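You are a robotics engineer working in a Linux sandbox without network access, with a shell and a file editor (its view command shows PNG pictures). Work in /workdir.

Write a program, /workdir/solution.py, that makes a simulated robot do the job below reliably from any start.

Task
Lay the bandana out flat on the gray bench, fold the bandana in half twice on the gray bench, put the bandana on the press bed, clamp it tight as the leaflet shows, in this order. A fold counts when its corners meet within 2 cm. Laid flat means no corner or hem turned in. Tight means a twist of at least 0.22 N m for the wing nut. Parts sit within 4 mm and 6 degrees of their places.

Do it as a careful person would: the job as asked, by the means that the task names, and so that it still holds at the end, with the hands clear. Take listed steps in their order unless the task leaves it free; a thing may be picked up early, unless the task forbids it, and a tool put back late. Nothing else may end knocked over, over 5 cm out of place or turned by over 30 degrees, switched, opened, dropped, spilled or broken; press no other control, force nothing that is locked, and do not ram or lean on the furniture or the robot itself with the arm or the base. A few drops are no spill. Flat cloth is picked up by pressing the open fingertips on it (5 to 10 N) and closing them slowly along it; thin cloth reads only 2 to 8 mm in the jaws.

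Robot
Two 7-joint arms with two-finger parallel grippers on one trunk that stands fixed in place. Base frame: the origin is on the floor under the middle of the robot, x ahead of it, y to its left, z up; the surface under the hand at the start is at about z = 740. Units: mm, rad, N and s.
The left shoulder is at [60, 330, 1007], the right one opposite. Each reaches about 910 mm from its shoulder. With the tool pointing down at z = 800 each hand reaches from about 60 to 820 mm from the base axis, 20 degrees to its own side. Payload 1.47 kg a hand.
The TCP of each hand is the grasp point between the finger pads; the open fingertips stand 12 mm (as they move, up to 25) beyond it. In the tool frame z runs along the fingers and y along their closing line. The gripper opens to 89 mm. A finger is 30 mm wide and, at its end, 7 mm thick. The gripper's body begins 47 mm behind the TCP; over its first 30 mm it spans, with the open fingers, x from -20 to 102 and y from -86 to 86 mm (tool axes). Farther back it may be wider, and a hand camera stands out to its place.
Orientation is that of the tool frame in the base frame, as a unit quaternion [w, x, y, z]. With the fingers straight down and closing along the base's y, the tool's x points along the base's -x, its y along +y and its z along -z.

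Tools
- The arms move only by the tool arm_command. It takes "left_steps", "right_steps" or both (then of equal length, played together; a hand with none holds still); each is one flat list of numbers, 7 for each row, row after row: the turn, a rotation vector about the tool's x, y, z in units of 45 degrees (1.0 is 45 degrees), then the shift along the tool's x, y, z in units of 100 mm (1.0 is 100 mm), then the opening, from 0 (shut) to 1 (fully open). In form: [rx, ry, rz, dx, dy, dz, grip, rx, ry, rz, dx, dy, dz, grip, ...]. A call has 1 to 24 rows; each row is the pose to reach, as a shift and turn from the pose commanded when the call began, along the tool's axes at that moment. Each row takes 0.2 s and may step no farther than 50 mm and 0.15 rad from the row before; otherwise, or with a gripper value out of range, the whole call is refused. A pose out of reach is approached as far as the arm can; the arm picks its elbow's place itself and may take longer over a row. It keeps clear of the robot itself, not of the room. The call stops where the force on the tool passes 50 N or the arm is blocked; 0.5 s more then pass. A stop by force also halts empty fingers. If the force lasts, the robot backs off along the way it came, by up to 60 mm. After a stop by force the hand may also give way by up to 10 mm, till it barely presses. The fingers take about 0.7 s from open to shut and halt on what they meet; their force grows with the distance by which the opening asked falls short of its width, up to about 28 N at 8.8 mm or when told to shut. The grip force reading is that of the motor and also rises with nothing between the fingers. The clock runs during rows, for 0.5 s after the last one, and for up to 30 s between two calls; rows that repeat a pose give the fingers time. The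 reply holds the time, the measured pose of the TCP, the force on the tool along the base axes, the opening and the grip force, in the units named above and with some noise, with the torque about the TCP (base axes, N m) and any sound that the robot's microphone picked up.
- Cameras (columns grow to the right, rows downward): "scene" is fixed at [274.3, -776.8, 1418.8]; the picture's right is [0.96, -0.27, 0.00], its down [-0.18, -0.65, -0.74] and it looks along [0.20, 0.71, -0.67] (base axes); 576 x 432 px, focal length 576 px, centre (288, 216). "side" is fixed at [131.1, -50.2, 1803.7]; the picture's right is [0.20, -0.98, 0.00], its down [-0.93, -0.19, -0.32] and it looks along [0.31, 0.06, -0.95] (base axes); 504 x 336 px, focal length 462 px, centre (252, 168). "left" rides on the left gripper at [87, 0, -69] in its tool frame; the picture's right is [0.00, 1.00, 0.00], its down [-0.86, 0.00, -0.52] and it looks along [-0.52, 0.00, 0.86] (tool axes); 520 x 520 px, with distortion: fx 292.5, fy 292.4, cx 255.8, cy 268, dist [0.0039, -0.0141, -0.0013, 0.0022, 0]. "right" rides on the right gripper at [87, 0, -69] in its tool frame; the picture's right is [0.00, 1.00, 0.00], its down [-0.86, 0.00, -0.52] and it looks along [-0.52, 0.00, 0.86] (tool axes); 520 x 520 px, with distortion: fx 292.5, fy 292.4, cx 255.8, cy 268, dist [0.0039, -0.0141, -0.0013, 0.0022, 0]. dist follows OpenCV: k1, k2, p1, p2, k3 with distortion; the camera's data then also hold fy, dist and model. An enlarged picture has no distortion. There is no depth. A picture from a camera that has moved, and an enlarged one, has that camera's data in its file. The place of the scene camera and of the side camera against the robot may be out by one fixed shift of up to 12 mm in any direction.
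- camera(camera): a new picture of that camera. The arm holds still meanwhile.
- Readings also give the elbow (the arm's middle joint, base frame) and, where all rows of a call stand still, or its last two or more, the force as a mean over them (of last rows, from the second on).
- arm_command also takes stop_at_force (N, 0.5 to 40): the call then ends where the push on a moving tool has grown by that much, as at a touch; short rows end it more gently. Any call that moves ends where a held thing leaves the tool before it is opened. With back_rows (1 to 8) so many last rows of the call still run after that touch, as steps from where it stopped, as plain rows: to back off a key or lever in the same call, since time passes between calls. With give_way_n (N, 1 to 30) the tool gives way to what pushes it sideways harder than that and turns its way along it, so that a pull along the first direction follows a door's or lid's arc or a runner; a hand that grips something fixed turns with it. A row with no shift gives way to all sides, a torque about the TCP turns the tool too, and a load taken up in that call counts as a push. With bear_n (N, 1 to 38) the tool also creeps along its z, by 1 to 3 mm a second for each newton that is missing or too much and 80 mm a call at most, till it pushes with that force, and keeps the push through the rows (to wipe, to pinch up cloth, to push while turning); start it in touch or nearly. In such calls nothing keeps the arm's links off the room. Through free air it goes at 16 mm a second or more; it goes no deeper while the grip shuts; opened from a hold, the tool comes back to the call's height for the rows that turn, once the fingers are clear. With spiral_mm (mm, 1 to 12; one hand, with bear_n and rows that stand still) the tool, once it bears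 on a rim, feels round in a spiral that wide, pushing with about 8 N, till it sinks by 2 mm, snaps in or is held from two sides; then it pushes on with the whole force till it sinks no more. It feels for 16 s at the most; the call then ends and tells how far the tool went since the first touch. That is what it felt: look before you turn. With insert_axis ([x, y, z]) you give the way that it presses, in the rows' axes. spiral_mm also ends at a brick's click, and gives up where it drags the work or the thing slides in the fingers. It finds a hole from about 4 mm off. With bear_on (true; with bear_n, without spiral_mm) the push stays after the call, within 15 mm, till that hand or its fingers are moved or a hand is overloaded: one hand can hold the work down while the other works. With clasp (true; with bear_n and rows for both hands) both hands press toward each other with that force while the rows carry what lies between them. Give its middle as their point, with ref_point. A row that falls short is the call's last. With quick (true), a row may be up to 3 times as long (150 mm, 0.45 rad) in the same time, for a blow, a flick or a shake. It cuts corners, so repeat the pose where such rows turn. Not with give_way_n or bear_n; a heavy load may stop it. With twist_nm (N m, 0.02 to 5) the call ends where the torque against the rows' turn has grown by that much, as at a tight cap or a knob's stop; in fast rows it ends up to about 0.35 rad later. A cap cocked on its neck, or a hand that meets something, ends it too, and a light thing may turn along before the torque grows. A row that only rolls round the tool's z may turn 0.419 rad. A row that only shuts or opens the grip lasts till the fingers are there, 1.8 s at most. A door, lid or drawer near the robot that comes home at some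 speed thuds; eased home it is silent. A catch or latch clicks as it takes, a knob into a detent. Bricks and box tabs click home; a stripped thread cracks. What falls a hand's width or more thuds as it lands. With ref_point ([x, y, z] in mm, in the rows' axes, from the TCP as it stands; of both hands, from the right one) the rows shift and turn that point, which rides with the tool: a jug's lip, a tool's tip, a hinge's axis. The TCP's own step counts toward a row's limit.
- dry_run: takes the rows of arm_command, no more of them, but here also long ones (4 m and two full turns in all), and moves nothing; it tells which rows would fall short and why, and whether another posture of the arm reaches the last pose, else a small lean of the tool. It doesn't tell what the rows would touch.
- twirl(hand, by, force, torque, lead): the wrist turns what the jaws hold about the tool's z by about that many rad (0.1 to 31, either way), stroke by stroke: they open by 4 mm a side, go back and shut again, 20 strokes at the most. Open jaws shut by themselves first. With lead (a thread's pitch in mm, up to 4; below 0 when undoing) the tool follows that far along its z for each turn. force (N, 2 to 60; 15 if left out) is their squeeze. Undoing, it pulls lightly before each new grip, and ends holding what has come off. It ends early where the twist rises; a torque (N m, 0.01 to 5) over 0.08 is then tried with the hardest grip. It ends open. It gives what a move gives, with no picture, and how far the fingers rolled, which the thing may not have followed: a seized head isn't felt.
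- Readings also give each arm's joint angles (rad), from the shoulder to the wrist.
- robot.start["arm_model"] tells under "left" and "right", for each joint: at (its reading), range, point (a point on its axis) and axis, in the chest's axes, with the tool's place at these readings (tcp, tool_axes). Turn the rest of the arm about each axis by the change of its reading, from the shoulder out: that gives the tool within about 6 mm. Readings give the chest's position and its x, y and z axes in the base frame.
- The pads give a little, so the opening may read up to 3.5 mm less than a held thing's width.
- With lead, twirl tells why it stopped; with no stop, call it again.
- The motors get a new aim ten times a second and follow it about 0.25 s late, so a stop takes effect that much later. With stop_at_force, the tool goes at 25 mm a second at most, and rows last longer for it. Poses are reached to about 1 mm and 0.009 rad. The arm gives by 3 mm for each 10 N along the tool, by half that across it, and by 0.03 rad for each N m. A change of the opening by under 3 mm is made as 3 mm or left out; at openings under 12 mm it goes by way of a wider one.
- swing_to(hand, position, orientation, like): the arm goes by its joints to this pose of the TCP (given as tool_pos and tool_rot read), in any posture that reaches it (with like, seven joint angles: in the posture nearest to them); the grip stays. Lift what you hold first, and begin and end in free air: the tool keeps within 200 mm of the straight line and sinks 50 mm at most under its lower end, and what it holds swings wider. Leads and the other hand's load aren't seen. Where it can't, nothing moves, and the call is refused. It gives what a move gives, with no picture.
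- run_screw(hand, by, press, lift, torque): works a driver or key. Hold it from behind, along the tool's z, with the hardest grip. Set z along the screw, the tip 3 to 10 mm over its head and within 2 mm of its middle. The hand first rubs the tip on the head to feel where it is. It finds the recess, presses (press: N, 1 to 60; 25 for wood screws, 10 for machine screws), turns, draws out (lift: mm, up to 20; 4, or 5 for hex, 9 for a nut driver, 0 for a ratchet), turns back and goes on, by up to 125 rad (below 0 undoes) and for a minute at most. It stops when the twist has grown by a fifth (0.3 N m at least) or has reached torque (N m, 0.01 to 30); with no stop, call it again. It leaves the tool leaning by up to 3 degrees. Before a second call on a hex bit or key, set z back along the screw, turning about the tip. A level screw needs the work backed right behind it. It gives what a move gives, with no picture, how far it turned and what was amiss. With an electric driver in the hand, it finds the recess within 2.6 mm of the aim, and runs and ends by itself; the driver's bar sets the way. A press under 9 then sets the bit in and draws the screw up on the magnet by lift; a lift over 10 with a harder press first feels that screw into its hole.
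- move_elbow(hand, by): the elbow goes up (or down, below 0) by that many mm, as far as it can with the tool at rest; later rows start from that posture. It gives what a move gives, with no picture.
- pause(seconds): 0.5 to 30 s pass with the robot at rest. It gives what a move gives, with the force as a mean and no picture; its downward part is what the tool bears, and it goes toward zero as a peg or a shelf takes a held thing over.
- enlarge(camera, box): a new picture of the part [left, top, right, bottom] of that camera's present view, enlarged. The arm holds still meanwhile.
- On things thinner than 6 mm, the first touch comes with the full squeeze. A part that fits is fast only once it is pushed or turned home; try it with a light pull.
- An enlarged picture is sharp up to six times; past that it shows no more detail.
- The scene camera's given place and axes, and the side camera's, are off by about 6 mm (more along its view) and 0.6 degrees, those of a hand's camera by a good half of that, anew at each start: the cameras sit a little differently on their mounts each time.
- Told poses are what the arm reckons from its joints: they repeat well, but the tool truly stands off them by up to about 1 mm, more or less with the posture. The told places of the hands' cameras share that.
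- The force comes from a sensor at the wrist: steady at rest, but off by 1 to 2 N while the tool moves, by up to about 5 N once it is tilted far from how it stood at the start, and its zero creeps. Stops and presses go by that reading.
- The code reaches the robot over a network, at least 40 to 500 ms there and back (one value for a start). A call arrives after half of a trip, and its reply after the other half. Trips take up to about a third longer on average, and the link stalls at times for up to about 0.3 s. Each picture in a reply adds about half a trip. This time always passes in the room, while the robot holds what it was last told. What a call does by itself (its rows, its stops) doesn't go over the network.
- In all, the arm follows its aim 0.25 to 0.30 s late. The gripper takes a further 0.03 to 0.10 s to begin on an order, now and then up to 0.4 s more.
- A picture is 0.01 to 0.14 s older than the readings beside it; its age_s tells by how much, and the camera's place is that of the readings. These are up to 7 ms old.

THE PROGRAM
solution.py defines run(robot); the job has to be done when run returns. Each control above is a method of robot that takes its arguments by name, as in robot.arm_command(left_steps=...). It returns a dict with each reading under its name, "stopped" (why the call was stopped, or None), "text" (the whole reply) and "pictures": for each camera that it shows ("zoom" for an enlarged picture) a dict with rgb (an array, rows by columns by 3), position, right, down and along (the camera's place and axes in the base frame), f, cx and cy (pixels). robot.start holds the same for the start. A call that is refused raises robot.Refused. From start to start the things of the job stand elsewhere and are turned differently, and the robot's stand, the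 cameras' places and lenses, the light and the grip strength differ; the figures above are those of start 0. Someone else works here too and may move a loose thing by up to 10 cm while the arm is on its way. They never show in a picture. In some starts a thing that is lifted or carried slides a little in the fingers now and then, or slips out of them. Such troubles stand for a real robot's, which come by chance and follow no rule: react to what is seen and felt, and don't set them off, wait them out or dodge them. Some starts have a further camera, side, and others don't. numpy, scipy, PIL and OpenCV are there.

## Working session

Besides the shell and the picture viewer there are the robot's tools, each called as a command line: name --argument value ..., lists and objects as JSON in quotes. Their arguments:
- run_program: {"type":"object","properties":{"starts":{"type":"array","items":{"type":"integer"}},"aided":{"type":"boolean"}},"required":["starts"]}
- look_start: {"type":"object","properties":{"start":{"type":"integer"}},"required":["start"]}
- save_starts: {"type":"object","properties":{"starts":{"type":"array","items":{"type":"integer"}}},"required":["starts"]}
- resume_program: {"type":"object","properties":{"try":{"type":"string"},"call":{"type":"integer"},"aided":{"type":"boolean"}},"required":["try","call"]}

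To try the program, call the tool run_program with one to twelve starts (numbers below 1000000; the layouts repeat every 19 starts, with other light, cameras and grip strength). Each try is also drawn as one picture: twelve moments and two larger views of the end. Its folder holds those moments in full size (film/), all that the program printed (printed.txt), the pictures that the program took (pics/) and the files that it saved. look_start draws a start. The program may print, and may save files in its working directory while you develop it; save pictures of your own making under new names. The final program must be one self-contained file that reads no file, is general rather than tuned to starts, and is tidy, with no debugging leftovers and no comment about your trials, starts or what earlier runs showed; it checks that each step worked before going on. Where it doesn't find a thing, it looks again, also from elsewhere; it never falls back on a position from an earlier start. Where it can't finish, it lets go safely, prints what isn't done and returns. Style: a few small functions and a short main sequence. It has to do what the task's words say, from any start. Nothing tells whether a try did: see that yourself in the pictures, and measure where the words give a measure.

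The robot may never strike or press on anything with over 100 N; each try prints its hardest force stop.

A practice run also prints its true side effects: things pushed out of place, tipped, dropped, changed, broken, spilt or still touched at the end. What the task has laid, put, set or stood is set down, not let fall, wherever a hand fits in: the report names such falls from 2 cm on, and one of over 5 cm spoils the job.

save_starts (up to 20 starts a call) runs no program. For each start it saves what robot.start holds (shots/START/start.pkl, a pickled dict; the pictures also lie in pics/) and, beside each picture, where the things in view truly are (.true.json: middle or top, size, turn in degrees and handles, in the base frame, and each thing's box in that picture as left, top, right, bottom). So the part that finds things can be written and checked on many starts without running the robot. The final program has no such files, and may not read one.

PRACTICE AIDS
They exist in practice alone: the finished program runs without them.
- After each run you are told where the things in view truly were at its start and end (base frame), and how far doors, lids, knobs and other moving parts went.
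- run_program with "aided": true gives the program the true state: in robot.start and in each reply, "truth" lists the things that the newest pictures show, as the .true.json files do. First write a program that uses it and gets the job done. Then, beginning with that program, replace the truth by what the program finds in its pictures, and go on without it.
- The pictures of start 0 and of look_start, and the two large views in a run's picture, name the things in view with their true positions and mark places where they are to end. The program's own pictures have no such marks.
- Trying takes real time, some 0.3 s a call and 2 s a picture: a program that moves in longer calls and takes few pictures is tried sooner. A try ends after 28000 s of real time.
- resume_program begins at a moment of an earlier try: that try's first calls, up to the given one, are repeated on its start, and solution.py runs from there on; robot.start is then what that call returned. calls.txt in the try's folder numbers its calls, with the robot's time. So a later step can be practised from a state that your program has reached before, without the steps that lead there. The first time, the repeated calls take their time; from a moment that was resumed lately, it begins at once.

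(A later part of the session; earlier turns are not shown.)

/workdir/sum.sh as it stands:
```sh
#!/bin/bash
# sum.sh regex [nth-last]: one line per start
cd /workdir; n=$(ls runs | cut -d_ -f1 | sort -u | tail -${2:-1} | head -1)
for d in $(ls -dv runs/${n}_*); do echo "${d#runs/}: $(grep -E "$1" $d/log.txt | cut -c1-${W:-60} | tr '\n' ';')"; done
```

```bash
cd /workdir; cat src/d_see.py src/z_debug.py
```

```text
# ---------------------------------------------------------------- seeing the parts

def circle(diameter):
    return diameter / 2 * np.exp(2j * np.pi * np.linspace(0, 1, 49))


def mirrored(*points):
    line = np.array([complex(x, y) for x, y in points])
    return [line, line.conj()]


LYING = [*mirrored((-7.5, 8), (-5.6, 13), (5, 18.9), (8.4, 18.2), (9.9, 16.6), (9.7, 12), (8.4, 10.8), (1, 7.2)),
         *mirrored((-10.5, 0), (-10.5, 8), (1, 8), (1, 0))]
STANDING = [circle(16), circle(9), *mirrored((1.6, 7.5), (1.6, 20), (-1.6, 20), (-1.6, 7.5))]
TOPPLED = [circle(16), circle(8), *mirrored((0, 8), (0, 13), (5, 19))]
# Outlines from above, as lines in the complex plane; a lying nut's wings point along the real axis.
SHAPES = {'stud': [[circle(6), circle(8)]], 'peg': [[circle(11.2), circle(13.4)]], 'hole': [[circle(8.2), circle(9.4)]],
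          'collar': [[circle(21), circle(8.4)]], 'washer': [[circle(23), circle(8.8)]], 'puck': [[circle(36.4), circle(13.6)]],
          'plate': [mirrored((-153, 0), (-153, 13), (-61, 13), (0, 63), (61, 13), (153, 13), (153, 0))],
          'bar': [mirrored((-156, 0), (-156, 14), (156, 14), (156, 0))], 'nut': [LYING, STANDING, TOPPLED],
          'wings': [STANDING]}
TURNS = {'nut': range(0, 360, 6), 'wings': range(0, 180, 4), 'plate': range(-90, 90, 2), 'bar': range(-90, 90, 2)}


def edge_field(plan, blur):
    """Direction of the edges, as a doubled angle, and how distinct they are."""
    smooth = cv2.GaussianBlur(np.log(plan.rgb.clip(0, 255) + 20), (0, 0), blur)
    slope = cv2.Sobel(smooth, cv2.CV_32F, 1, 0) + 1j * cv2.Sobel(smooth, cv2.CV_32F, 0, 1)
    power, inside = (abs(slope) ** 2).sum(axis=2), morph(plan.seen, cv2.MORPH_ERODE, 11)
    field = -(slope ** 2).sum(axis=2) / (power + 12 * np.median(power[inside]) + 1e-3) * inside
    return np.float32(np.dstack([field.real, field.imag]))


def stencil(lines, factor):
    half = int(max(abs(line).max() for line in lines) * abs(factor)) + 2
    kernel, total = np.zeros((2 * half + 1, 2 * half + 1), complex), 0
    for line in lines:
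        steps = np.diff(line * factor)
        points = (line[:-1] * factor + steps * np.linspace(0, 1, 200)[:, None]) + half * (1 + 1j)
        np.add.at(kernel, (np.int32(points.imag + 0.5), np.int32(points.real + 0.5)), steps ** 2 / abs(steps) / 200)
        total += abs(steps).sum()
    return np.float32(np.dstack([kernel.real, kernel.imag]) / total)


class Match:
    """The best fit of a kind of part in a plan."""

    def __init__(self, plan, kind, allowed=1.0, sizes=(1.0,)):
        field, self.score = edge_field(plan, 0.5 + 0.25 * plan.scale), -1.0
        for shape in SHAPES[kind]:
            for angle in TURNS.get(kind, [0]):
                for size in sizes:
                    kernel = stencil(shape, plan.scale * size * np.exp(1j * np.radians(angle)))
                    padded = cv2.copyMakeBorder(field, *4 * [len(kernel) // 2], cv2.BORDER_CONSTANT)
                    scores = cv2.GaussianBlur(cv2.matchTemplate(padded, kernel, cv2.TM_CCORR), (0, 0), 0.25 * plan.scale) * allowed
                    scores *= 0.85 if shape is TOPPLED else 1
                    _, score, _, pixel = cv2.minMaxLoc(scores)
                    if score > self.score:
                        self.score, self.xy, self.shape, self.angle, self.size = score, plan.xy(pixel), shape, angle, size

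    def is_post(self, plan):
        """The board's empty posts are round like a nut, but have no dark hole."""
        reach = np.linalg.norm(plan.grid - self.xy, axis=2)
        return self.shape is not LYING and plan.light[reach < 2.5].mean() > 0.9 * np.median(plan.light[(reach > 10) & (reach < 16)])

# ---- debug layer
import time as _t, pickle as _pk, traceback as _tb
np.set_printoptions(precision=1, suppress=True, linewidth=200)
def log(*a):
    with open('log.txt', 'a') as f: print(*a, file=f)
class Spy:
    def __init__(s, r): s.r = r; s.start = r.start; s.Refused = r.Refused; s.n = 0; s.capped = 0; s.truth = r.start.get('truth') or []; s.t0 = _t.time()
    def __getattr__(s, name):
        def call(**kw):
            try: r = getattr(s.r, name)(**kw)
            except s.r.Refused as e:
                log('REFUSED', name, e); raise
            s.n += 1
            if _t.time() - s.t0 > CAP and not getattr(s, 'capped', 0): s.capped = 1; raise SystemError('time cap')
            hs = [h for h in HANDS if h + '_steps' in kw or kw.get('hand') == h]
            if r.get('pictures'):
                s.truth = r.get('truth') or []
                p = list(r['pictures'].values())[0]
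                ok, jpg = cv2.imencode('.png', p['rgb'])
                _pk.dump(({**p, 'rgb': None}, s.truth, kw, jpg.tobytes() if False else None), open('p%03d.pkl' % s.n, 'wb'))
                cv2.imwrite('p%03d.png' % s.n, p['rgb'][..., ::-1])
                c = s.thing('bandana')
                log(s.n, 'pic', kw['camera'][0], )
            elif 'clock' in r:
                extra = [l for l in r['text'].split('\n') if not l.startswith(('left_', 'right_', 'chest', 'clock', 'left joints', 'right joints'))]
                opt = {k: v for k, v in kw.items() if k not in ('left_steps', 'right_steps', 'position', 'orientation', 'like', 'hand')}
                log(s.n, name[:5], r['clock'], '%ds' % (_t.time() - s.t0), opt or '', *[f"{h[0]}{r[h+'_tool_pos']} F{r[h+'_wrist_force']} T{r[h+'_torque'][2]} w{r[h+'_width']} q{np.round(r[h+'_joint angles'],1)[[1,2,6]]} e{int(r[h+'_elbow'][2])}" for h in hs], ' | '.join(extra)[:200])
            return r
        return call
    def thing(s, name): return [t for t in s.truth if t['name'] == name]
DEBUG_CLOTH = True
CAP = 1500
def dump(name, img): cv2.imwrite(name + '.png', np.clip(img, 0, 255).astype(np.uint8)[..., ::-1])
def show_cloth(yard, outline, found=(), grips=None, tag='c'):
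    plan, spy = yard.plan, yard.arms.robot
    im = np.ascontiguousarray(plan.rgb.clip(0, 255).astype(np.uint8)); px = lambda p: tuple(np.int32(np.round((np.array(p[:2]) - plan.origin) * plan.scale)).tolist())
    for p in outline[::3]: cv2.circle(im, px(p), 0, (0, 0, 255), -1)
    for c in found:
        cv2.circle(im, px(c.xy), 5, (0, 255, 0), 1); cv2.putText(im, '%.1f' % c.score, px(c.xy - 22 * c.inward - [12, -4]), 0, 0.6, (0, 255, 0), 2)
    for h, p in (grips or {}).items(): cv2.line(im, px(p[:2] - 15 * way(p[3])), px(p[:2] + 15 * way(p[3])), (255, 0, 255), 3); cv2.putText(im, h[0], px(p[:2] - 40 * way(p[3])), 0, 0.7, (255, 0, 255), 2)
    t = spy.thing('bandana')
    for k, p in enumerate(t[0]['own_corners'] if t else []):
        q = plan.picture.on_level(plan.picture.pixel(p), plan.z)
        cv2.circle(im, px(q), 3, (255, 0, 0), -1); cv2.putText(im, str(k), px(q + [5, 5]), 0, 0.5, (255, 0, 0), 1)
    cv2.putText(im, '%s %.2f' % (getattr(yard, 'how', ''), area(outline) / CLOTH ** 2), (400, 560), 0, 1, (255, 255, 0), 2); yard.how = ''; dump('%s%03d' % (tag, spy.n), im[70:-70, 70:-70])
    _pk.dump((outline, t), open('%s%03d.pkl' % (tag, spy.n), 'wb'))
MODEL = {'left': {'at': [1.24826, -0.57561, -0.84317, 2.17608, -0.42534, 1.38771, -2.56773], 'range': [[-3.05433, 3.05433], [-2.02458, 2.05949], [-3.05433, 3.05433], [-0.05236, 3.15905], [-3.05433, 3.05433], [-1.65806, 3.10669], [-3.05433, 3.05433]], 'point': [[60.0, 330.0, 0.0], [60.0, 330.0, 0.0], [9.5, 481.3, 245.8], [55.9, 465.9, 264.8], [366.9, 302.9, 272.7], [366.9, 302.9, 272.7], [430.8, 261.5, 175.9]], 'axis': [[0.0, 0.0, -1.0], [0.9485, 0.3169, 0.0], [0.1725, -0.5163, -0.8389], [0.4323, 0.8049, -0.4065], [-0.826, 0.5343, 0.1796], [0.543, 0.8397, -0.0006], [-0.0018, 0.0019, 1.0]], 'slides': [False, False, False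, False, False, False, False], 'tcp': [431.1, 261.2, 26.1], 'tool_axes': [[-1.0, 0.0002, -0.0018], [0.0002, 1.0, -0.0019], [0.0018, -0.0019, -1.0]]}, 'right': {'at': [0.97442, -0.18151, -0.45326, 1.96524, -0.08133, 1.34094, -2.59618], 'range': [[-3.05433, 3.05433], [-2.02458, 2.05949], [-3.05433, 3.05433], [-0.05236, 3.15905], [-3.05433, 3.05433], [-1.65806, 3.10669], [-3.05433, 3.05433]], 'point': [[60.0, -330.0, 0.0], [60.0, -330.0, 0.0], [30.3, -373.7, 288.2], [75.4, -348.3, 296.7], [378.7, -171.3, 293.8], [378.7, -171.3, 293.8], [443.6, -131.8, 196.8]], 'axis': [[0.0, 0.0, 1.0], [-0.8273, 0.5617, 0.0], [-0.1014, -0.1493, 0.9836], [-0.5019, 0.8613, 0.079], [0.832, 0.5058, -0.2281], [-0.5195, 0.8545, -0.0001], [-0.0002, -0.0003, -1.0]], 'slides': [False, False, False, False, False, False, False], 'tcp': [443.6, -131.8, 47.0], 'tool_axes': [[-1.0, -0.0009, 0.0002], [-0.0009, 1.0, -0.0003], [-0.0002, -0.0003, -1.0]]}}
def run(robot):
    if 'arm_model' not in robot.start: robot.start['arm_model'] = MODEL
    try: job(Spy(robot))
    except Exception: log(_tb.format_exc()); print('exception, see log')
def resumed(robot):
    arms = Arms(robot)
    p = arms.at['left']; cam = p[:3] + axes(p) @ LENS
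    press = np.array([cam[0] + 15, cam[1] - 310])
    yard = Yard(arms, press); log('press', press)
    return arms, yard
def corner_log(tag, spy):
    t = spy.thing('bandana')
    if t:
        c = np.array(t[0]['own_corners']); d = np.linalg.norm(c[:, None] - c[None], axis=2)
        log('CORNERS', tag, np.int32(c).tolist(), 'd01 %.0f d23 %.0f d03 %.0f d12 %.0f max %.0f top %.0f open %.2f' % (d[0, 1], d[2, 3], d[0, 3], d[1, 2], d.max(), t[0]['top_z'], t[0]['lies_open']), np.int32(t[0]['centre']))
STARTS = {0: [431, 261], 1: [446, 346], 2: [438, 468], 3: [403, 229], 4: [389, 366], 5: [427, 414], 6: [427, 425], 7: [430, 444], 8: [412, 491], 9: [436, 470], 10: [391, 248], 11: [484, 371], 12: [487, 400], 13: [472, 362], 14: [476, 242], 15: [396, 239], 16: [483, 420], 17: [503, 266], 18: [366, 282]}
def which(robot): return min(STARTS, key=lambda i: norm(np.array(STARTS[i]) - robot.start['left_tool_pos'][:2]))
def truth_log(spy, name):
    log('TRUTH', name, [(t['centre'], t['yaw'], t['tilt']) for t in spy.thing(name)])
def clear_cloth(arms, press):
    yard = Yard(arms, press); xy = yard.look().mean(0)
    arms.travel({'left': yard.rest('left')})
    arms.go('right', pose(xy, 900, -180, WIDE), pose(xy, 830, -180, WIDE)); arms.touch('right', 95, 8, 4); arms.grip('right', 0, 0)
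    arms.go('right', pose(xy, 1150, -180, 0), pose(press + [-20, -290], 1150, -180, 0), pose(press + [-20, -290], 780, -180, 0), pose(press + [-20, -290], 780, -180, WIDE))
    arms.grip('right', WIDE, WIDE); arms.go('right', but(arms.at['right'], z=950))
def begin(robot):
    arms = Arms(robot)
    for h in HANDS: arms.swing(h, pose((420, 300 * SIDE[h]), 1050, 180 * SIDE[h], WIDE))
    press, ang = find_press(arms); log('press', press, ang)
    return arms, press, ang
```

```bash
cd /workdir; cat src/e_parts.py
```

```text
# ---------------------------------------------------------------- handling the parts

# Width between the jaws, height of the face that is looked at, and how high the fingertips grip over what the part lies on.
PARTS = {'collar': (22, 6, 0), 'plate': (14, 14, 1), 'puck': (38, 18, 2), 'bar': (28, 16, 3), 'washer': (24, 2, -5.5), 'nut': (16, 8, 0.5)}
LONG = ('plate', 'bar')
POSTS = {'collar': 6, 'washer': 8}          # how high the parts board holds them
CORNER = 14.6                               # from the middle of a fingertip to its corner
# Where to look, from the middle of the press: the parts board and all round it, the free bench, and the press.
TILES = [(x, y) for x in (-130, 50, 230) for y in (570, 730, 890)] + [(x, y) for x in (-120, 70) for y in (400, 230, 60, -110)]
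WIDE_TILES = [(0, 820), (0, 650), (0, 480), (0, 280), (0, 0)]


def square(xy, z, half):
    return [[xy[0] + a * half, xy[1] + b * half, z] for a in (-1, 1) for b in (-1, 1)]


def likely(plan, kind):
    """Where a plan has the colour of a kind of part."""
    if kind == 'collar':
        return cv2.blur(plan.light, (25, 25)) < 0.75 * cv2.blur(plan.light, (81, 81))
    if kind in ('washer', 'nut'):
        return plan.seen
    wood = plan.warmth > np.median(plan.warmth[plan.seen]) + 0.15
    return morph(morph(wood, cv2.MORPH_CLOSE, int(25 * plan.scale) | 1), cv2.MORPH_ERODE, int((50 if kind == 'plate' else 8) * plan.scale) | 1)


class Shop:
    """Finds the press's parts and moves them: the left hand fetches them to a spot between the arms, the right one mounts them."""

    def __init__(self, arms, press):
        self.arms, self.press = arms, press
        self.spot = np.array([min(press[0] - 30, 470), press[1] + 260])
        self.studs, self.mounted, self.posts = [], [], []
        self.busy, self.under, self.top = None, 0.0, BED

    def rest(self, h):
        return pose(self.press + [-40, 195 + 455 * SIDE[h]], 900, 135 * SIDE[h] + 45, 40)

    def hop(self, h, goal, clear=820.0):
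        """Goes up, across on the robot's side of the leaflet, and down, while the other hand makes room."""
        arms, other = self.arms, HANDS[h == 'left']
        legs = self.route(h, goal, clear)
        if self.busy != h:
            away = self.route(other, self.rest(other), 880)
            legs = away[:-2] + [{**leg, **away[-1]} for leg in legs]
        self.busy = h
        if not arms.travel(*legs, turn=7):
            raise Trouble('a hand was stopped on its way')
        arms.straighten()

    def route(self, h, goal, clear):
        now, lane = self.arms.at[h], self.press[0] - 10
        z = max(now[2], goal[2], clear)
        legs = [but(now, z=z), but(goal, z=z), goal]
        if abs(now[1] - goal[1]) > 120 or abs(now[3] - goal[3]) > 30 and max(now[0], goal[0]) > lane + 160:
            legs[1:1] = [but(p, xy=[min(p[0], lane), p[1]]) for p in legs[:2]]
        return [{h: p} for p, before in zip(legs, [now + 2] + legs) if norm(p - before) > 1 or p is goal]

    def facing(self, h, xy, z):
        """The yaw from which a hand looks at a place."""
        yaws = (180, 270) if h == 'left' else (-90, -180)
        return min(yaws, key=lambda y: abs(self.arms.chain[h].leaning(pose(xy + 110 * way(y), z, y, 0))[4:6]).sum())

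    def closer(self, h, kind, xy, z, yaw=None):
        """Fits a part's outline from straight above; None if it is not there."""
        winged = kind in ('nut', 'wings')
        for _ in range(3):
            turn = self.facing(h, xy, z + 66) if yaw is None else yaw
            self.hop(h, pose(xy + 87 * way(turn), z + 66, turn, 40), 845 if xy[1] < self.press[1] + 120 else 0)
            plan = Plan(self.arms.close_up(h, square(xy, z, 32), 0), xy, 38, z, 3 if winged else 6)
            match = Match(plan, kind, sizes=(0.955, 1.005) if winged else (0.96, 1.0, 1.04))
            match.plan, match.z = plan, z
            log('CLOSER', h, kind, '%.2f' % match.score, match.xy, 'off %.1f' % norm(match.xy - xy), match.angle, [s is match.shape for s in SHAPES[kind]].index(True), match.size)
            if match.score < (0.36 if winged else 0.55) or kind == 'nut' and match.is_post(plan):
                return None
            if norm(match.xy - xy) < (11 if winged else 7) or yaw is not None:
                return match
            xy = match.xy

    def calibrate(self, h, kind, xy, z):
        """Looks at a round thing from opposite sides, which shows how the camera sits on the hand; returns its place."""
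        for _ in range(3):
            views = [self.closer(h, kind, xy, z, yaw * SIDE[h]) for yaw in ((90, 270) if h == 'left' else (270, 90))]
            if all(views) and norm(views[0].xy - views[1].xy) < 24:
                xy = (views[0].xy + views[1].xy) / 2
                self.arms.lens_shift[h] += self.arms.rot[h].T @ np.r_[xy - views[1].xy, 0]
                log('CALIBRATED', h, xy, self.arms.lens_shift[h])
                return xy
        raise Trouble('a camera could not be checked')

    def calibrate_left(self):
        collar = self.search('collar', self.press + [-85, 685])[1]
        self.calibrate('left', 'collar', collar.xy, collar.z)

    def examine(self, h, kind, xy, angle=0.0, floor=BENCH):
        """A close look at a part that lies about here; a long part is placed by its two holes."""
        z = floor + PARTS[kind][1]
        if kind not in LONG:
            return self.closer(h, kind, xy, z)
        ends = []
        for s in (-1, 1):
            ends.append(self.closer(h, 'hole', xy + s * STUDS_APART / 2 * way(angle), z))
            if not ends[-1]:
                return None
        if abs(norm(ends[1].xy - ends[0].xy) - STUDS_APART) < 5:
            ends[0].xy, ends[0].angle = (ends[0].xy + ends[1].xy) / 2, heading(ends[1].xy - ends[0].xy)
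            return ends[0]

    def scan(self, h, kind, xy):
        """Looks for a part round a place."""
        long, rel = kind in LONG, xy - self.press
        floor = BENCH + ((4 if kind == 'nut' else 12) if rel[1] > 480 else 0 if rel[1] > 120 else 16)
        z, half = floor + PARTS[kind][1], 280 if long else 125
        self.hop(h, view_pose(xy, 430, 270 * SIDE[h], 40) if long else view_pose(xy, 330, self.facing(h, xy, 960), 40))
        plan = Plan(self.arms.close_up(h, square(xy, z, half - 5), 0), xy, half, z, 0.4 if long else 1.6)
        x, y = np.moveaxis(plan.grid - self.press, 2, 0)
        allowed = likely(plan, kind) & (x > -212) & ((x < 185) | (y > 480) | (y < 0))
        for place in self.mounted * (not long):
            allowed &= np.linalg.norm(plan.grid - place, axis=2) > 22
        for _ in range(5 if kind == 'nut' else 3):
            match = Match(plan, kind, allowed)
            log('TILE', kind, rel, '%.2f' % match.score, match.xy, match.angle)
            if match.score < (0.3 if kind == 'nut' else 0.36):
                return None
            detail = plan if long else Plan(self.arms.close_up(h, square(match.xy, z, 30), 0), match.xy, 34, z, 3)
            check = match if long else Match(detail, kind)
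            log('CHECK', '%.2f' % check.score)
            if check.score > 0.38 and not check.is_post(detail) if kind == 'nut' else check.score > 0.48:
                return self.examine(h, kind, match.xy, match.angle, floor)
            allowed &= np.linalg.norm(plan.grid - match.xy, axis=2) > 15

    def search(self, kind, hint):
        """Looks for a part where it is expected and then ever farther off; returns the hand that found it, and the part."""
        tiles = sorted(self.press + (WIDE_TILES if kind in LONG else TILES), key=lambda xy: norm(xy - hint))
        for xy in [np.clip(hint, self.press + [-130, -110], self.press + [230 if hint[1] > self.press[1] + 560 else 70, 890]), *tiles, *tiles[:4]]:
            h = HANDS[int(xy[1] < self.press[1] + 200)]
            part = self.scan(h, kind, xy)
            if part:
                return h, part
        raise Missing('no %s is to be seen' % kind)

    def free_grip(self, h, kind, part, tried):
        """The place and yaw at which the open fingers find the most room beside a part."""
        arms, width = self.arms, 44 if kind == 'nut' else PARTS[kind][0]
        if kind in LONG:
            return pose(part.xy, part.z, nearest(part.angle, 180 * SIDE[h]), width + 14)
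        plan, (low, high), options = part.plan, arms.yaw_range(h, part.xy), []
        clutter = abs(np.log(plan.light / np.median(plan.light[plan.seen]))) * 0.7 + abs(plan.warmth - np.median(plan.warmth[plan.seen]))
        finger = np.array([[a, s * (width / 2 + b)] for a in np.linspace(-16, 16, 9) for b in (2, 7, 13) for s in (-1, 1)])
        usual = 270 if part.xy[0] > self.press[0] + 130 and kind == 'nut' else 180
        for yaw in (y * SIDE[h] for y in range(90, 315, 15) if low < y * SIDE[h] < high):
            p = pose(part.xy, part.z, yaw, width + 12)
            index = plan.index(part.xy + finger @ [way(yaw), way(yaw + 90)])
            cost = 20 * np.maximum(clutter[index] * plan.seen[index] - 0.3, 0).mean() + abs(arms.chain[h].leaning(p)[5]) / 3
            options.append((cost + abs(abs(yaw) - usual) / 150 + sum(abs(nearest(yaw, y) - y) < 40 for y in tried), p))
        return min(options, key=lambda o: o[0])[1]

    def pick(self, h, kind, grip, height=20.0, post=0.0):
        """Feels for what the part lies on, grips it and lifts it."""
        arms, (width, _, over) = self.arms, PARTS[kind]
        grip = arms.chain[h].leaning(grip)
        upright, aslant = way(abs(grip[4]))
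        self.hop(h, but(grip, dz=height), grip[2] + 45)
        arms.touch(h, height + 35, step=2.5)
        floor = arms.at[h][2] - CORNER * aslant + rise(grip[6]) * upright - 1
        post *= floor > BENCH + 5
        p = but(grip, z=floor + max(post + over, 0) + CORNER * aslant + 0.7 - rise(width) * upright)
        arms.play([{h: but(p, grip=w)} for w in (grip[6], grip[6], grip[6] - 5, grip[6] - 10, 0, 0)])
        log('PICK', h, kind, 'floor %.1f' % floor, arms.at[h], arms.width[h], arms.force[h])
        self.check_hold(h, kind)
        self.under = arms.at[h][2] + 0.1 * arms.force[h][2] - floor - post + PARTS[kind][1] * (kind == 'plate')
        if post:
            self.posts.append(np.r_[grip[:2] - CORNER * axes(grip)[:2, 0] * (aslant > 0), floor + post])
        arms.go(h, but(arms.at[h], dz=10), but(arms.at[h], dz=16 if kind == 'nut' else 36), step=13)
        self.check_hold(h, kind)
        if kind == 'nut' and arms.force[h][2] < -2.2:
            self.mounted.append(grip[:2])
            self.let_off(h, 18)
            raise Trouble('what was gripped is too heavy for a nut')

    def check_hold(self, h, kind):
        width = self.arms.width[h]
        if not (12 < width < 44 if kind == 'nut' else abs(width - PARTS[kind][0]) < 3):
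            raise Trouble('the %s is not in the hand' % kind)

    def let_off(self, h, depth=0.0):
        """Lowers whatever the hand holds till it stands, and lets go."""
        arms = self.arms
        if depth and arms.width[h] > 1:
            arms.touch(h, depth, step=2.5)
        width, p = arms.width[h], arms.at[h]
        arms.play([{h: but(p, grip=width + more, dz=dz)} for more, dz in ((4, 0), (12, 0), (12, 0), (12, 10), (12, 40))])

    def carry(self, h, place, yaw):
        """Takes what the hand holds to a place, low but clear of the studs or the parts board, and sets it down."""
        (low, high), y = self.arms.yaw_range(h, place), self.arms.at[h][1] - self.press[1]
        clear = STUD_TOP + 30 if y < 120 else BENCH + 30 if y > 470 else BENCH
        self.hop(h, pose(place, BENCH + self.under + 12, np.clip(yaw, low + 10, high - 10), 0), clear + self.under)
        self.let_off(h, 30)

    def stand_up(self, nut, yaw):
        """Takes a lying nut by its wing tips and tips the hand till the nut stands."""
        arms, upright = self.arms, pose(self.spot, BENCH + 60, 70, 0)
        self.pick('left', 'nut', pose(nut.xy + 9 * way(nut.angle), nut.z, yaw, 50), 5)
        arms.go('left', but(arms.at['left'], z=upright[2]), upright, but(upright, tilt=-72), but(upright, tilt=-72, z=BENCH + 32), turn=7)
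        self.let_off('left', 22)
        arms.go('left', but(upright, dz=30, grip=arms.at['left'][6]), turn=7)

    def bring(self, kind, hint, place, tried):
        """Finds a part and sets it down at a place on the free bench, a nut standing."""
        h, part = self.search(kind, hint)
        grip = self.free_grip(h, kind, part, tried)
        tried.append(grip[3])
        self.pick(h, kind, grip, post=POSTS.get(kind, 0) * (len(tried) == 1))
        self.carry(h, place, 180 * SIDE[h] if kind in LONG else grip[3] + (nearest(-70 - part.angle, 0, 360) if kind == 'nut' else 0))
        nut = kind == 'nut' and self.examine('left', kind, place)
        if nut and nut.shape is not STANDING:
            low, high = self.arms.yaw_range('left', nut.xy)
            yaw = nearest(nut.angle + 180, (low + high) / 2, 360)
            if low < yaw < high:
                self.stand_up(nut, yaw)

    def recover(self, kind):
        """Sets down what a hand may still hold; returns where that hand is."""
        arms, h = self.arms, self.busy
        try:
            self.check_hold(h, kind)
            if arms.at[h][6] > 0:
                raise Trouble('the hand is open')
            self.carry(h, self.spot if arms.at[h][1] < self.press[1] + 120 else arms.at[h][:2], arms.at[h][3])
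        except Trouble:
            self.let_off(h)
        return arms.at[h][:2].copy()

    def find_studs(self):
        """Looks at both studs anew, as the press shifts easily."""
        for anew in (False, True):
            views = [self.closer('right', 'stud', xy, STUD_TOP) for xy in (persist(find_press, self.arms) if anew else self.studs)]
            if all(views) and abs(norm(views[0].xy - views[1].xy) - STUDS_APART) < 2:
                self.studs = [view.xy for view in views]
            if any(views):
                break
        log('STUDS', self.studs)

    def goal(self, end):
        return np.mean(self.studs, axis=0) if end is None else self.studs[end]

    def sits(self, kind, end, seat):
        """Whether a part is in its place on the press: rings are looked at, the rest is felt and pressed home."""
        if end is not None:
            ring = self.closer('right', kind, self.goal(end), seat + PARTS[kind][1])
            return bool(ring) and norm(ring.xy - self.goal(end)) < 3
        top = seat + PARTS[kind][1] * (2 if kind == 'plate' else 1)
        self.hop('right', pose(self.goal(end), top + 25, -180, 0), 860)
        self.arms.touch('right', 32, 10)
        log('FELT', kind, top, self.arms.at['right'][2])
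        self.top = self.arms.at['right'][2]
        return -3 < self.top - top < (9 if kind == 'plate' else 3.5)

    def fit(self, kind, hint, end=None, seat=None, place=None, there=False):
        """Has a part brought and, given a seat, mounts it on a stud or between them; after a miss or a slip it starts over."""
        place, hint, tried, upset = self.spot if place is None else place, self.press + hint, [], False
        for _ in range(16):
            try:
                if upset:
                    hint, upset = self.recover(kind), False
                    there = norm(hint - place) < 25
                    if seat and hint[1] < self.press[1] + 120 and self.sits(kind, end, seat):
                        break
                if kind == 'washer':
                    reach_over(self, hint, end, seat, tried)
                else:
                    if not there:
                        self.bring(kind, hint, place, tried)
                    if not seat:
                        return
                    there, hint = False, place
                    part = self.examine('right', kind, place, floor=BENCH + 3 * (kind == 'nut'))
                    if not part or kind == 'nut' and part.shape is not STANDING:
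                        continue
                    (start_nut if kind == 'nut' else slip_on)(self, kind, part, end, seat)
                if kind == 'nut' or self.sits(kind, end, seat):
                    break
                log('NOT SITTING')
                self.find_studs()
                hint = self.goal(end)
            except Trouble as trouble:
                log('RECOVER', trouble, self.busy, self.arms.at[self.busy], self.arms.width[self.busy])
                upset = True
        else:
            raise Missing('the %s could not be mounted' % kind)
        self.mounted.append(self.goal(end))
        if kind != 'nut':
            self.find_studs()



# ---------------------------------------------------------------- building the press

PECKS = [np.zeros(2)] * 2 + [radius * way(angle + 45 * radius) for radius in (1, 2) for angle in (0, 180, 90, 270)]


def lower_on(shop, h, kind, aim, top, seat):
    """Lowers the held part over its pins, pecking round for the hole, and lets go."""
    arms = shop.arms
    for k, offset in enumerate(PECKS):
        shop.hop(h, but(aim, xy=aim[:2] + offset, z=top + shop.under + 3, yaw=aim[3] + 0.25 * (k % 3 - 1) * (k > 1)), 0 if k else STUD_TOP + shop.under + 8)
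        torque = arms.torque[h]
        stuck = arms.touch(h, 9, 4 if kind == 'washer' else 6, 1.5) or norm((arms.torque[h] - torque)[:2]) > 0.08 and kind in LONG
        log('PECK', kind, k, stuck, arms.at[h][:2] - aim[:2], '%.1f' % (arms.at[h][2] - shop.under - top), arms.force[h], (arms.torque[h] - torque).round(2).tolist(), arms.width[h])
        shop.check_hold(h, kind)
        if stuck and (kind in LONG or arms.at[h][2] - shop.under > top - 4):
            continue
        if kind != 'washer':
            if not arms.touch(h, max(arms.at[h][2] - shop.under - seat - 4, 0.5), 6, 4.0):
                arms.touch(h, 9, 8, 1.5)
            log('SEAT', kind, '%.1f %.1f' % (seat, arms.at[h][2] - shop.under), arms.force[h], arms.torque[h], arms.width[h])
            shop.check_hold(h, kind)
        if kind == 'washer' or arms.at[h][2] - shop.under < seat + 10:
            return shop.let_off(h)
    raise Trouble('the %s does not go on' % kind)


def slip_on(shop, kind, part, end, seat):
    """The right hand picks a part up and mounts it; the plate's peg is gripped lengthwise, so that the plate cannot see-saw."""
    across = 90 * (kind == 'plate')
    yaw = heading(shop.studs[1] - shop.studs[0]) - 180 + across if end is None else -90
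    shop.pick('right', kind, pose(part.xy, part.z, nearest(part.angle + across, yaw) if kind in LONG else yaw, PARTS[kind][0] + 10), 18 if across else 3)
    lower_on(shop, 'right', kind, pose(shop.goal(end), 0, yaw, 0), seat + 14 if kind == 'puck' else STUD_TOP, seat)


def slanted(arms, xy, z, grip):
    """The pose in which the left hand points far out from its shoulder and has the low corners of its fingers at this place."""
    p = pose(xy, z, heading(xy - arms.chain['left'].shoulder[:2]) + 180, grip, -48)
    return but(p, xyz=p[:3] + CORNER * axes(p)[:, 0])


def lift_washer(shop, h, part, tried):
    """A washer that lies flat bears only the lightest squeeze; it is taken back to a post, or nearer to one."""
    arms, grip = shop.arms, shop.free_grip(h, 'washer', part, tried[-2:])
    opening, post = (23.4, 22.7)[len(tried) % 2], shop.posts[-1] if h == 'left' and shop.posts else np.r_[shop.spot, BENCH]
    tried.append(grip[3])
    shop.hop(h, but(grip, dz=8, grip=29), grip[2] + 45)
    arms.touch(h, 45, step=2)
    arms.play([{h: but(arms.at[h], grip=w)} for w in 4 * [29] + 3 * [opening]], bear_n=5)
    arms.go(h, but(arms.at[h], dz=8), step=4)
    log('SOFT', h, opening, arms.width[h], arms.reply[h + '_finger_force'])
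    if arms.width[h] > opening + 0.2:
        shop.hop(h, pose(post, post[2] + 8, grip[3], opening), max(arms.at[h][2] + 18, 775))
        arms.go(h, but(arms.at[h], z=post[2] + 0.5), step=2)
    arms.grip(h, 29, 29)


def reach_over(shop, hint, end, seat, tried):
    """Washers are too thin to be handed on, so the left hand takes one from its post to the stud, aiming by eye."""
    arms, stud = shop.arms, shop.goal(end)
    h, part = shop.search('washer', hint)
    post = next((p[2] - BENCH - 8 for p in shop.posts if norm(p[:2] - part.xy) < 4), 0 if tried else POSTS['washer'])
    if h == 'right' or not post:
        lift_washer(shop, h, part, tried)
        raise Trouble('the washer was not on a post')
    tried.append(180)
    arms.go('left', but(arms.at['left'], z=840))
    arms.swing('left', slanted(arms, part.xy, 820, 34))
    shop.pick('left', 'washer', slanted(arms, part.xy, part.z, 34), 5, post)
    held = stud - 24 * unit(stud - arms.chain['left'].shoulder[:2])
    for xy, z in ((shop.press + [0, 260], 860), (held, 860)):
        arms.swing('left', slanted(arms, xy, z, 0))
        shop.check_hold('left', 'washer')
    arms.go('left', but(arms.at['left'], z=STUD_TOP + shop.under + 10))
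    z = arms.at['left'][2] - shop.under + 2
    picture = arms.close_up('left', square(held, z, 18) + square(stud, STUD_TOP, 10), 0)
    ring, pin = Match(Plan(picture, held, 20, z, 6), 'washer', sizes=(0.96, 1, 1.04)), Match(Plan(picture, stud, 12, STUD_TOP, 6), 'stud', sizes=(0.96, 1.04))
    log('AIM', '%.2f %.2f' % (ring.score, pin.score), ring.xy - held, pin.xy - stud, ring.size, arms.at['left'])
    shift = pin.xy - ring.xy if min(ring.score, pin.score) > 0.4 else stud - held
    lower_on(shop, 'left', 'washer', but(arms.at['left'], xy=arms.at['left'][:2] + shift), STUD_TOP, seat)
    arms.go('left', but(arms.at['left'], z=880))
    arms.swing('left', slanted(arms, shop.press + [0, 260], 880, 40))
    arms.swing('left', shop.rest('left'))


def turn_nut(arms, strokes, torque, step, sinking):
    """Turns the nut between the open fingers by half turns; tells whether its twist reached the torque."""
    turn, back = [(0, 1, 0, 22), (0, 1, 0, 0), (180, step, 0, 0)], [(0, 1, sinking, 22), (0, 1, 0, 48), (-180, 23, 0, 48)]
    for k in range(strokes):
        if not (arms.twist('right', turn + back, twist_nm=torque) if step > 20 else arms.twist('right', turn, twist_nm=torque) and arms.twist('right', back)):
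            log('STOPPED', k, arms.at['right'], arms.force['right'], arms.torque['right'].round(3).tolist(), arms.width['right'], arms.reply['stopped'])
            break
    else:
        k = None
    arms.play([{'right': but(arms.at['right'], grip=w, dz=dz)} for w, dz in ((max(22, arms.at['right'][6]), 0), (48, 0), (48, 0), (48, 35))])
    return k is not None


def start_nut(shop, kind, nut, end, seat):
    """Picks a standing nut up, starts it on a stud and runs it down to just over its seat."""
    arms = shop.arms
    shop.pick('right', kind, pose(nut.xy, nut.z, nearest(nut.angle + 90, -110), 28), 12)
    shop.hop('right', pose(shop.goal(end), STUD_TOP + shop.under + 3, -40, 0), STUD_TOP + shop.under + 10)
    arms.touch('right', 12, 3, 1.0)
    log('NUT touch', arms.at['right'], shop.under, arms.force['right'])
    arms.twist('right', [(0, 1, 0, 0)] * 4 + [(250, 15, 0, 0)], bear_n=4, twist_nm=0.15)
    log('NUT first', arms.at['right'], arms.force['right'], arms.torque['right'], arms.reply['stopped'])
    shop.check_hold('right', kind)
    if arms.at['right'][2] - shop.under > STUD_TOP - 4:
        raise Trouble('the nut does not go on')
    arms.twist('right', [(0, 1, -1, 22), (0, 1, 0, 48), (-180, 23, 0, 48)])
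    turn_nut(arms, int((STUD_TOP - 8 - seat) / PITCH * 2), 0.12, 23, PITCH / 2)


def tighten(shop, end, seat, torque):
    """Looks how a nut's wings stand, and turns it on till it resists with a torque."""
    nut = shop.closer('right', 'wings', shop.goal(end), seat + 12)
    if not nut or norm(nut.xy - shop.goal(end)) > 6:
        raise Trouble('a nut is not on its stud')
    grip = pose((nut.xy + shop.goal(end)) / 2, seat + 2.5, nearest(nut.angle + 90, -110), 48)
    shop.hop('right', grip, 860)
    if not turn_nut(shop.arms, 14, torque, 9, 0):
        raise Trouble('a nut does not get tight')


def set_up(arms):
    """Finds the press and its studs, and checks how the cameras sit on the hands."""
    for h in HANDS:
        arms.swing(h, pose((420, 300 * SIDE[h]), 1050, 180 * SIDE[h], WIDE))
    studs = persist(find_press, arms)
    shop = Shop(arms, np.mean(studs, axis=0))
    shop.studs = [persist(shop.calibrate, 'right', 'stud', xy, STUD_TOP) for xy in studs]
    persist(shop.calibrate_left)
    arms.go('left', but(arms.at['left'], z=900))
    shop.busy = None
    return shop


def build_press(shop):
    """Collars, plate, puck, bar, washers and nuts, in the leaflet's order; the nuts are tightened in turn."""
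    press = shop.press
    shop.fit('plate', [0, 615])
    for end in (0, 1):
        shop.fit('collar', [0, 685], end, BED, press + [-130, 180])
    shop.fit('plate', [0, 260], None, BED + 7, there=True)
    shop.fit('puck', [-125, 555], None, shop.top - 14)
    shop.fit('bar', [0, 750], None, shop.top + 0.5)
    for end in (0, 1):
        shop.fit('washer', [115, 555], end, shop.top)
    shop.sits('bar', None, shop.top - 16)
    seat = shop.top + 2
    for end, hint in enumerate(([-130, 650], [230, 650])):
        shop.fit('nut', hint, end, seat)
    for end, torque in ((1, 0.1), (0, 0.3), (1, 0.3), (0, 0.3)):
        persist(tighten, shop, end, seat, torque)
```

```bash
cd /workdir; W=110 ./sum.sh 'VAR|CORNERS (laid|fold1|fold2|dressed|towed|bed)|TROUBLE'
```

```text
035_start19: VAR 3 {'tilt': 20};CORNERS laid [[600, 10, 741], [264, 12, 741], [265, 14, 744], [597, 11, 743]] d01 336 d23 332 d03 4 d12 4 max ;CORNERS fold1 [[600, 10, 741], [264, 12, 741], [265, 14, 744], [597, 11, 743]] d01 336 d23 332 d03 4 d12 4 max;CORNERS laid [[401, 98, 742], [393, 98, 741], [387, 101, 741], [398, 96, 748]] d01 8 d23 14 d03 7 d12 7 max 14;CORNERS fold2 [[406, 98, 743], [397, 99, 741], [390, 102, 741], [405, 96, 744]] d01 9 d23 16 d03 2 d12 8 max 1;CORNERS dressed [[313, 18, 743], [305, 15, 741], [298, 13, 741], [314, 15, 744]] d01 9 d23 16 d03 3 d12 7 max ;CORNERS towed [[349, -244, 760], [343, -248, 758], [337, -250, 758], [349, -247, 762]] d01 7 d23 13 d03 4 d12 ;CORNERS bed [[347, -246, 760], [341, -250, 758], [335, -252, 758], [348, -249, 762]] d01 7 d23 14 d03 4 d12 6 ;
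035_start20: VAR 10 {'tilt': 0};CORNERS laid [[598, 110, 741], [593, 114, 741], [259, 115, 748], [265, 113, 741]] d01 6 d23 9 d03 333 d12 334 ;CORNERS fold1 [[598, 110, 741], [593, 114, 741], [259, 115, 748], [265, 113, 741]] d01 6 d23 9 d03 333 d12 334;CORNERS laid [[429, 185, 744], [419, 184, 744], [421, 198, 745], [421, 180, 743]] d01 10 d23 18 d03 9 d12 14 m;CORNERS fold2 [[431, 185, 744], [421, 184, 744], [421, 198, 743], [422, 181, 743]] d01 10 d23 17 d03 10 d12 14;CORNERS dressed [[357, 108, 744], [349, 102, 744], [340, 114, 741], [350, 100, 742]] d01 10 d23 17 d03 11 d12 ;CORNERS towed [[386, -139, 760], [379, -147, 760], [364, -139, 760], [380, -147, 760]] d01 11 d23 18 d03 10 d1;CORNERS bed [[384, -145, 760], [378, -153, 760], [363, -145, 760], [379, -153, 760]] d01 10 d23 18 d03 9 d12 1;
035_start21: VAR 8 {'tilt': 20};CORNERS laid [[640, 161, 741], [635, 163, 741], [300, 166, 741], [304, 165, 741]] d01 5 d23 4 d03 336 d12 335 ;CORNERS fold1 [[640, 161, 741], [635, 163, 741], [300, 166, 741], [304, 166, 741]] d01 5 d23 4 d03 336 d12 335;CORNERS laid [[454, 248, 743], [448, 244, 746], [447, 247, 741], [456, 239, 741]] d01 8 d23 12 d03 9 d12 6 max;CORNERS fold2 [[460, 249, 742], [456, 246, 744], [451, 248, 741], [460, 240, 741]] d01 5 d23 12 d03 9 d12 6 ma;CORNERS dressed [[395, 167, 742], [394, 163, 744], [387, 164, 741], [399, 162, 741]] d01 5 d23 12 d03 6 d12 8 ;CORNERS towed [[427, -86, 760], [428, -90, 762], [420, -86, 758], [432, -85, 759]] d01 5 d23 12 d03 5 d12 10 m;CORNERS bed [[427, -93, 760], [428, -96, 762], [420, -93, 758], [432, -91, 759]] d01 4 d23 12 d03 5 d12 9 max ;
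035_start22: VAR 18 {'tilt': 20};CORNERS laid [[642, 66, 742], [641, 63, 741], [306, 65, 741], [308, 67, 742]] d01 3 d23 3 d03 334 d12 335 max ;CORNERS fold1 [[641, 66, 742], [641, 63, 741], [306, 65, 741], [308, 67, 742]] d01 3 d23 3 d03 333 d12 335 max;CORNERS laid [[455, 149, 743], [450, 146, 742], [447, 146, 742], [433, 146, 741]] d01 6 d23 14 d03 22 d12 3 ma;CORNERS fold2 [[457, 149, 743], [453, 147, 742], [449, 147, 742], [436, 147, 741]] d01 5 d23 13 d03 21 d12 4 m;CORNERS dressed [[396, 61, 744], [395, 63, 742], [389, 62, 742], [379, 56, 741]] d01 3 d23 12 d03 18 d12 6 max;CORNERS towed [[440, -187, 761], [440, -184, 759], [435, -186, 759], [429, -189, 758]] d01 4 d23 7 d03 12 d12 ;CORNERS bed [[438, -195, 761], [438, -192, 759], [433, -194, 759], [427, -197, 758]] d01 4 d23 7 d03 12 d12 5 ;
035_start23: VAR 4 {'tilt': 0};CORNERS laid [[261, 112, 742], [595, 112, 741], [596, 116, 741], [267, 115, 744]] d01 334 d23 329 d03 7 d12 4 ;CORNERS fold1 [[261, 112, 742], [595, 112, 741], [596, 116, 741], [267, 115, 744]] d01 334 d23 329 d03 7 d12 4;CORNERS laid [[437, 189, 741], [439, 190, 741], [439, 192, 742], [398, 153, 741]] d01 2 d23 57 d03 53 d12 2 ma;CORNERS fold2 [[438, 189, 741], [441, 190, 741], [440, 191, 742], [399, 154, 741]] d01 3 d23 55 d03 52 d12 2 m;CORNERS dressed [[338, 117, 741], [340, 118, 741], [336, 115, 742], [331, 67, 741]] d01 2 d23 48 d03 50 d12 5 ;CORNERS towed [[352, -149, 758], [353, -147, 758], [350, -152, 760], [344, -156, 758]] d01 2 d23 7 d03 11 d12 ;CORNERS bed [[351, -152, 758], [354, -151, 758], [352, -158, 761], [343, -160, 758]] d01 3 d23 10 d03 11 d12 8;
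035_start24: VAR 16 {'tilt': 0};CORNERS laid [[260, 168, 742], [588, 162, 742], [594, 164, 741], [262, 164, 741]] d01 328 d23 332 d03 5 d12 6 ;CORNERS fold1 [[261, 168, 742], [588, 162, 742], [594, 164, 741], [262, 164, 741]] d01 327 d23 332 d03 4 d12 6;CORNERS laid [[397, 257, 741], [405, 237, 742], [433, 216, 743], [416, 239, 741]] d01 22 d23 29 d03 26 d12 35 ;CORNERS fold2 [[399, 257, 741], [407, 237, 742], [435, 216, 743], [418, 239, 741]] d01 22 d23 29 d03 26 d12 35;CORNERS dressed [[321, 165, 741], [339, 151, 742], [373, 147, 743], [346, 159, 741]] d01 23 d23 30 d03 26 d12 ;CORNERS towed [[355, -93, 758], [384, -100, 759], [411, -96, 760], [382, -90, 758]] d01 30 d23 30 d03 27 d12 2;CORNERS bed [[354, -94, 758], [383, -101, 760], [410, -96, 760], [381, -91, 758]] d01 30 d23 29 d03 27 d12 27 ;
035_start25: VAR 16 {'tilt': 0};CORNERS laid [[598, 118, 745], [267, 115, 742], [262, 113, 741], [597, 115, 741]] d01 331 d23 335 d03 5 d12 5 ;CORNERS fold1 [[598, 118, 745], [267, 115, 742], [262, 113, 741], [597, 115, 741]] d01 331 d23 335 d03 5 d12 5;CORNERS laid [[441, 187, 746], [408, 195, 741], [422, 197, 741], [432, 186, 742]] d01 34 d23 15 d03 10 d12 14 ;CORNERS fold2 [[443, 187, 746], [411, 195, 741], [425, 196, 741], [435, 185, 742]] d01 33 d23 15 d03 9 d12 14 ;CORNERS dressed [[360, 112, 747], [331, 106, 741], [341, 115, 741], [357, 111, 743]] d01 30 d23 17 d03 5 d12 1;CORNERS towed [[388, -139, 763], [367, -146, 758], [371, -142, 758], [387, -140, 760]] d01 23 d23 16 d03 3 d12;CORNERS bed [[389, -145, 762], [368, -147, 758], [371, -143, 758], [388, -141, 760]] d01 21 d23 17 d03 5 d12 5;
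035_start26: VAR 12 {'tilt': 20};CORNERS laid [[302, 112, 741], [306, 113, 749], [641, 115, 742], [637, 109, 741]] d01 9 d23 7 d03 335 d12 335 ;CORNERS fold1 [[302, 112, 741], [306, 113, 749], [641, 115, 742], [637, 109, 741]] d01 9 d23 7 d03 335 d12 335;CORNERS laid [[462, 197, 741], [429, 170, 741], [460, 201, 742], [465, 192, 742]] d01 43 d23 10 d03 6 d12 44 m;CORNERS fold2 [[464, 198, 741], [430, 172, 741], [463, 201, 743], [467, 193, 742]] d01 43 d23 9 d03 6 d12 44 m;CORNERS dressed [[362, 113, 742], [353, 71, 741], [359, 112, 743], [368, 111, 742]] d01 43 d23 9 d03 6 d12 41 ;CORNERS towed [[403, -149, 762], [400, -155, 758], [399, -150, 762], [408, -148, 762]] d01 8 d23 9 d03 5 d12 6;CORNERS bed [[402, -149, 762], [399, -155, 758], [400, -154, 762], [407, -149, 762]] d01 8 d23 9 d03 5 d12 4 m;
035_start27: VAR 8 {'tilt': 20};CORNERS laid [[339, 215, 743], [670, 211, 748], [675, 209, 749], [343, 214, 742]] d01 331 d23 332 d03 4 d12 5 ;CORNERS fold1 [[339, 216, 743], [670, 211, 748], [675, 209, 749], [343, 214, 742]] d01 331 d23 332 d03 5 d12 5;CORNERS laid [[487, 296, 741], [485, 290, 748], [493, 291, 750], [494, 291, 742]] d01 9 d23 8 d03 9 d12 8 max ;CORNERS fold2 [[489, 297, 741], [488, 292, 748], [495, 292, 750], [497, 291, 742]] d01 9 d23 8 d03 10 d12 7 ma;CORNERS dressed [[395, 210, 741], [399, 204, 748], [404, 209, 750], [405, 211, 742]] d01 10 d23 8 d03 10 d12 7;CORNERS towed [[438, -57, 758], [445, -64, 766], [447, -59, 768], [446, -54, 759]] d01 13 d23 10 d03 9 d12 6 m;CORNERS bed [[438, -59, 758], [446, -66, 766], [448, -60, 768], [446, -56, 759]] d01 13 d23 10 d03 9 d12 7 max;
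035_start28: VAR 2 {'tilt': 20};CORNERS laid [[263, 165, 746], [597, 163, 742], [602, 162, 741], [268, 161, 741]] d01 334 d23 334 d03 8 d12 5 ;CORNERS fold1 [[263, 165, 746], [597, 163, 742], [602, 162, 741], [268, 161, 741]] d01 334 d23 334 d03 8 d12 5;CORNERS laid [[388, 243, 741], [416, 245, 743], [421, 247, 741], [403, 236, 742]] d01 28 d23 21 d03 17 d12 6 m;CORNERS fold2 [[389, 245, 741], [419, 244, 743], [424, 246, 741], [404, 237, 742]] d01 30 d23 22 d03 17 d12 6 ;CORNERS dressed [[329, 152, 741], [354, 160, 743], [357, 165, 741], [346, 152, 742]] d01 26 d23 17 d03 17 d12 ;CORNERS towed [[362, -100, 758], [380, -91, 760], [382, -87, 758], [378, -96, 758]] d01 20 d23 10 d03 16 d12 5;CORNERS bed [[361, -100, 758], [379, -91, 761], [381, -86, 758], [377, -95, 758]] d01 20 d23 10 d03 17 d12 6 m;
035_start30: VAR 1 {'tilt': 0};
035_start31: VAR 2 {'tilt': 20};CORNERS laid [[686, 159, 741], [350, 163, 741], [348, 164, 742], [681, 164, 741]] d01 336 d23 333 d03 7 d12 2 ;CORNERS fold1 [[686, 159, 741], [350, 163, 741], [348, 164, 742], [681, 164, 741]] d01 336 d23 333 d03 7 d12 2;CORNERS laid [[484, 248, 741], [460, 248, 742], [454, 254, 741], [474, 245, 744]] d01 24 d23 22 d03 11 d12 9 m;CORNERS fold2 [[485, 248, 741], [461, 247, 742], [454, 253, 741], [477, 245, 743]] d01 24 d23 24 d03 9 d12 9 m;TROUBLE the folded bandana cannot be gripped;
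```

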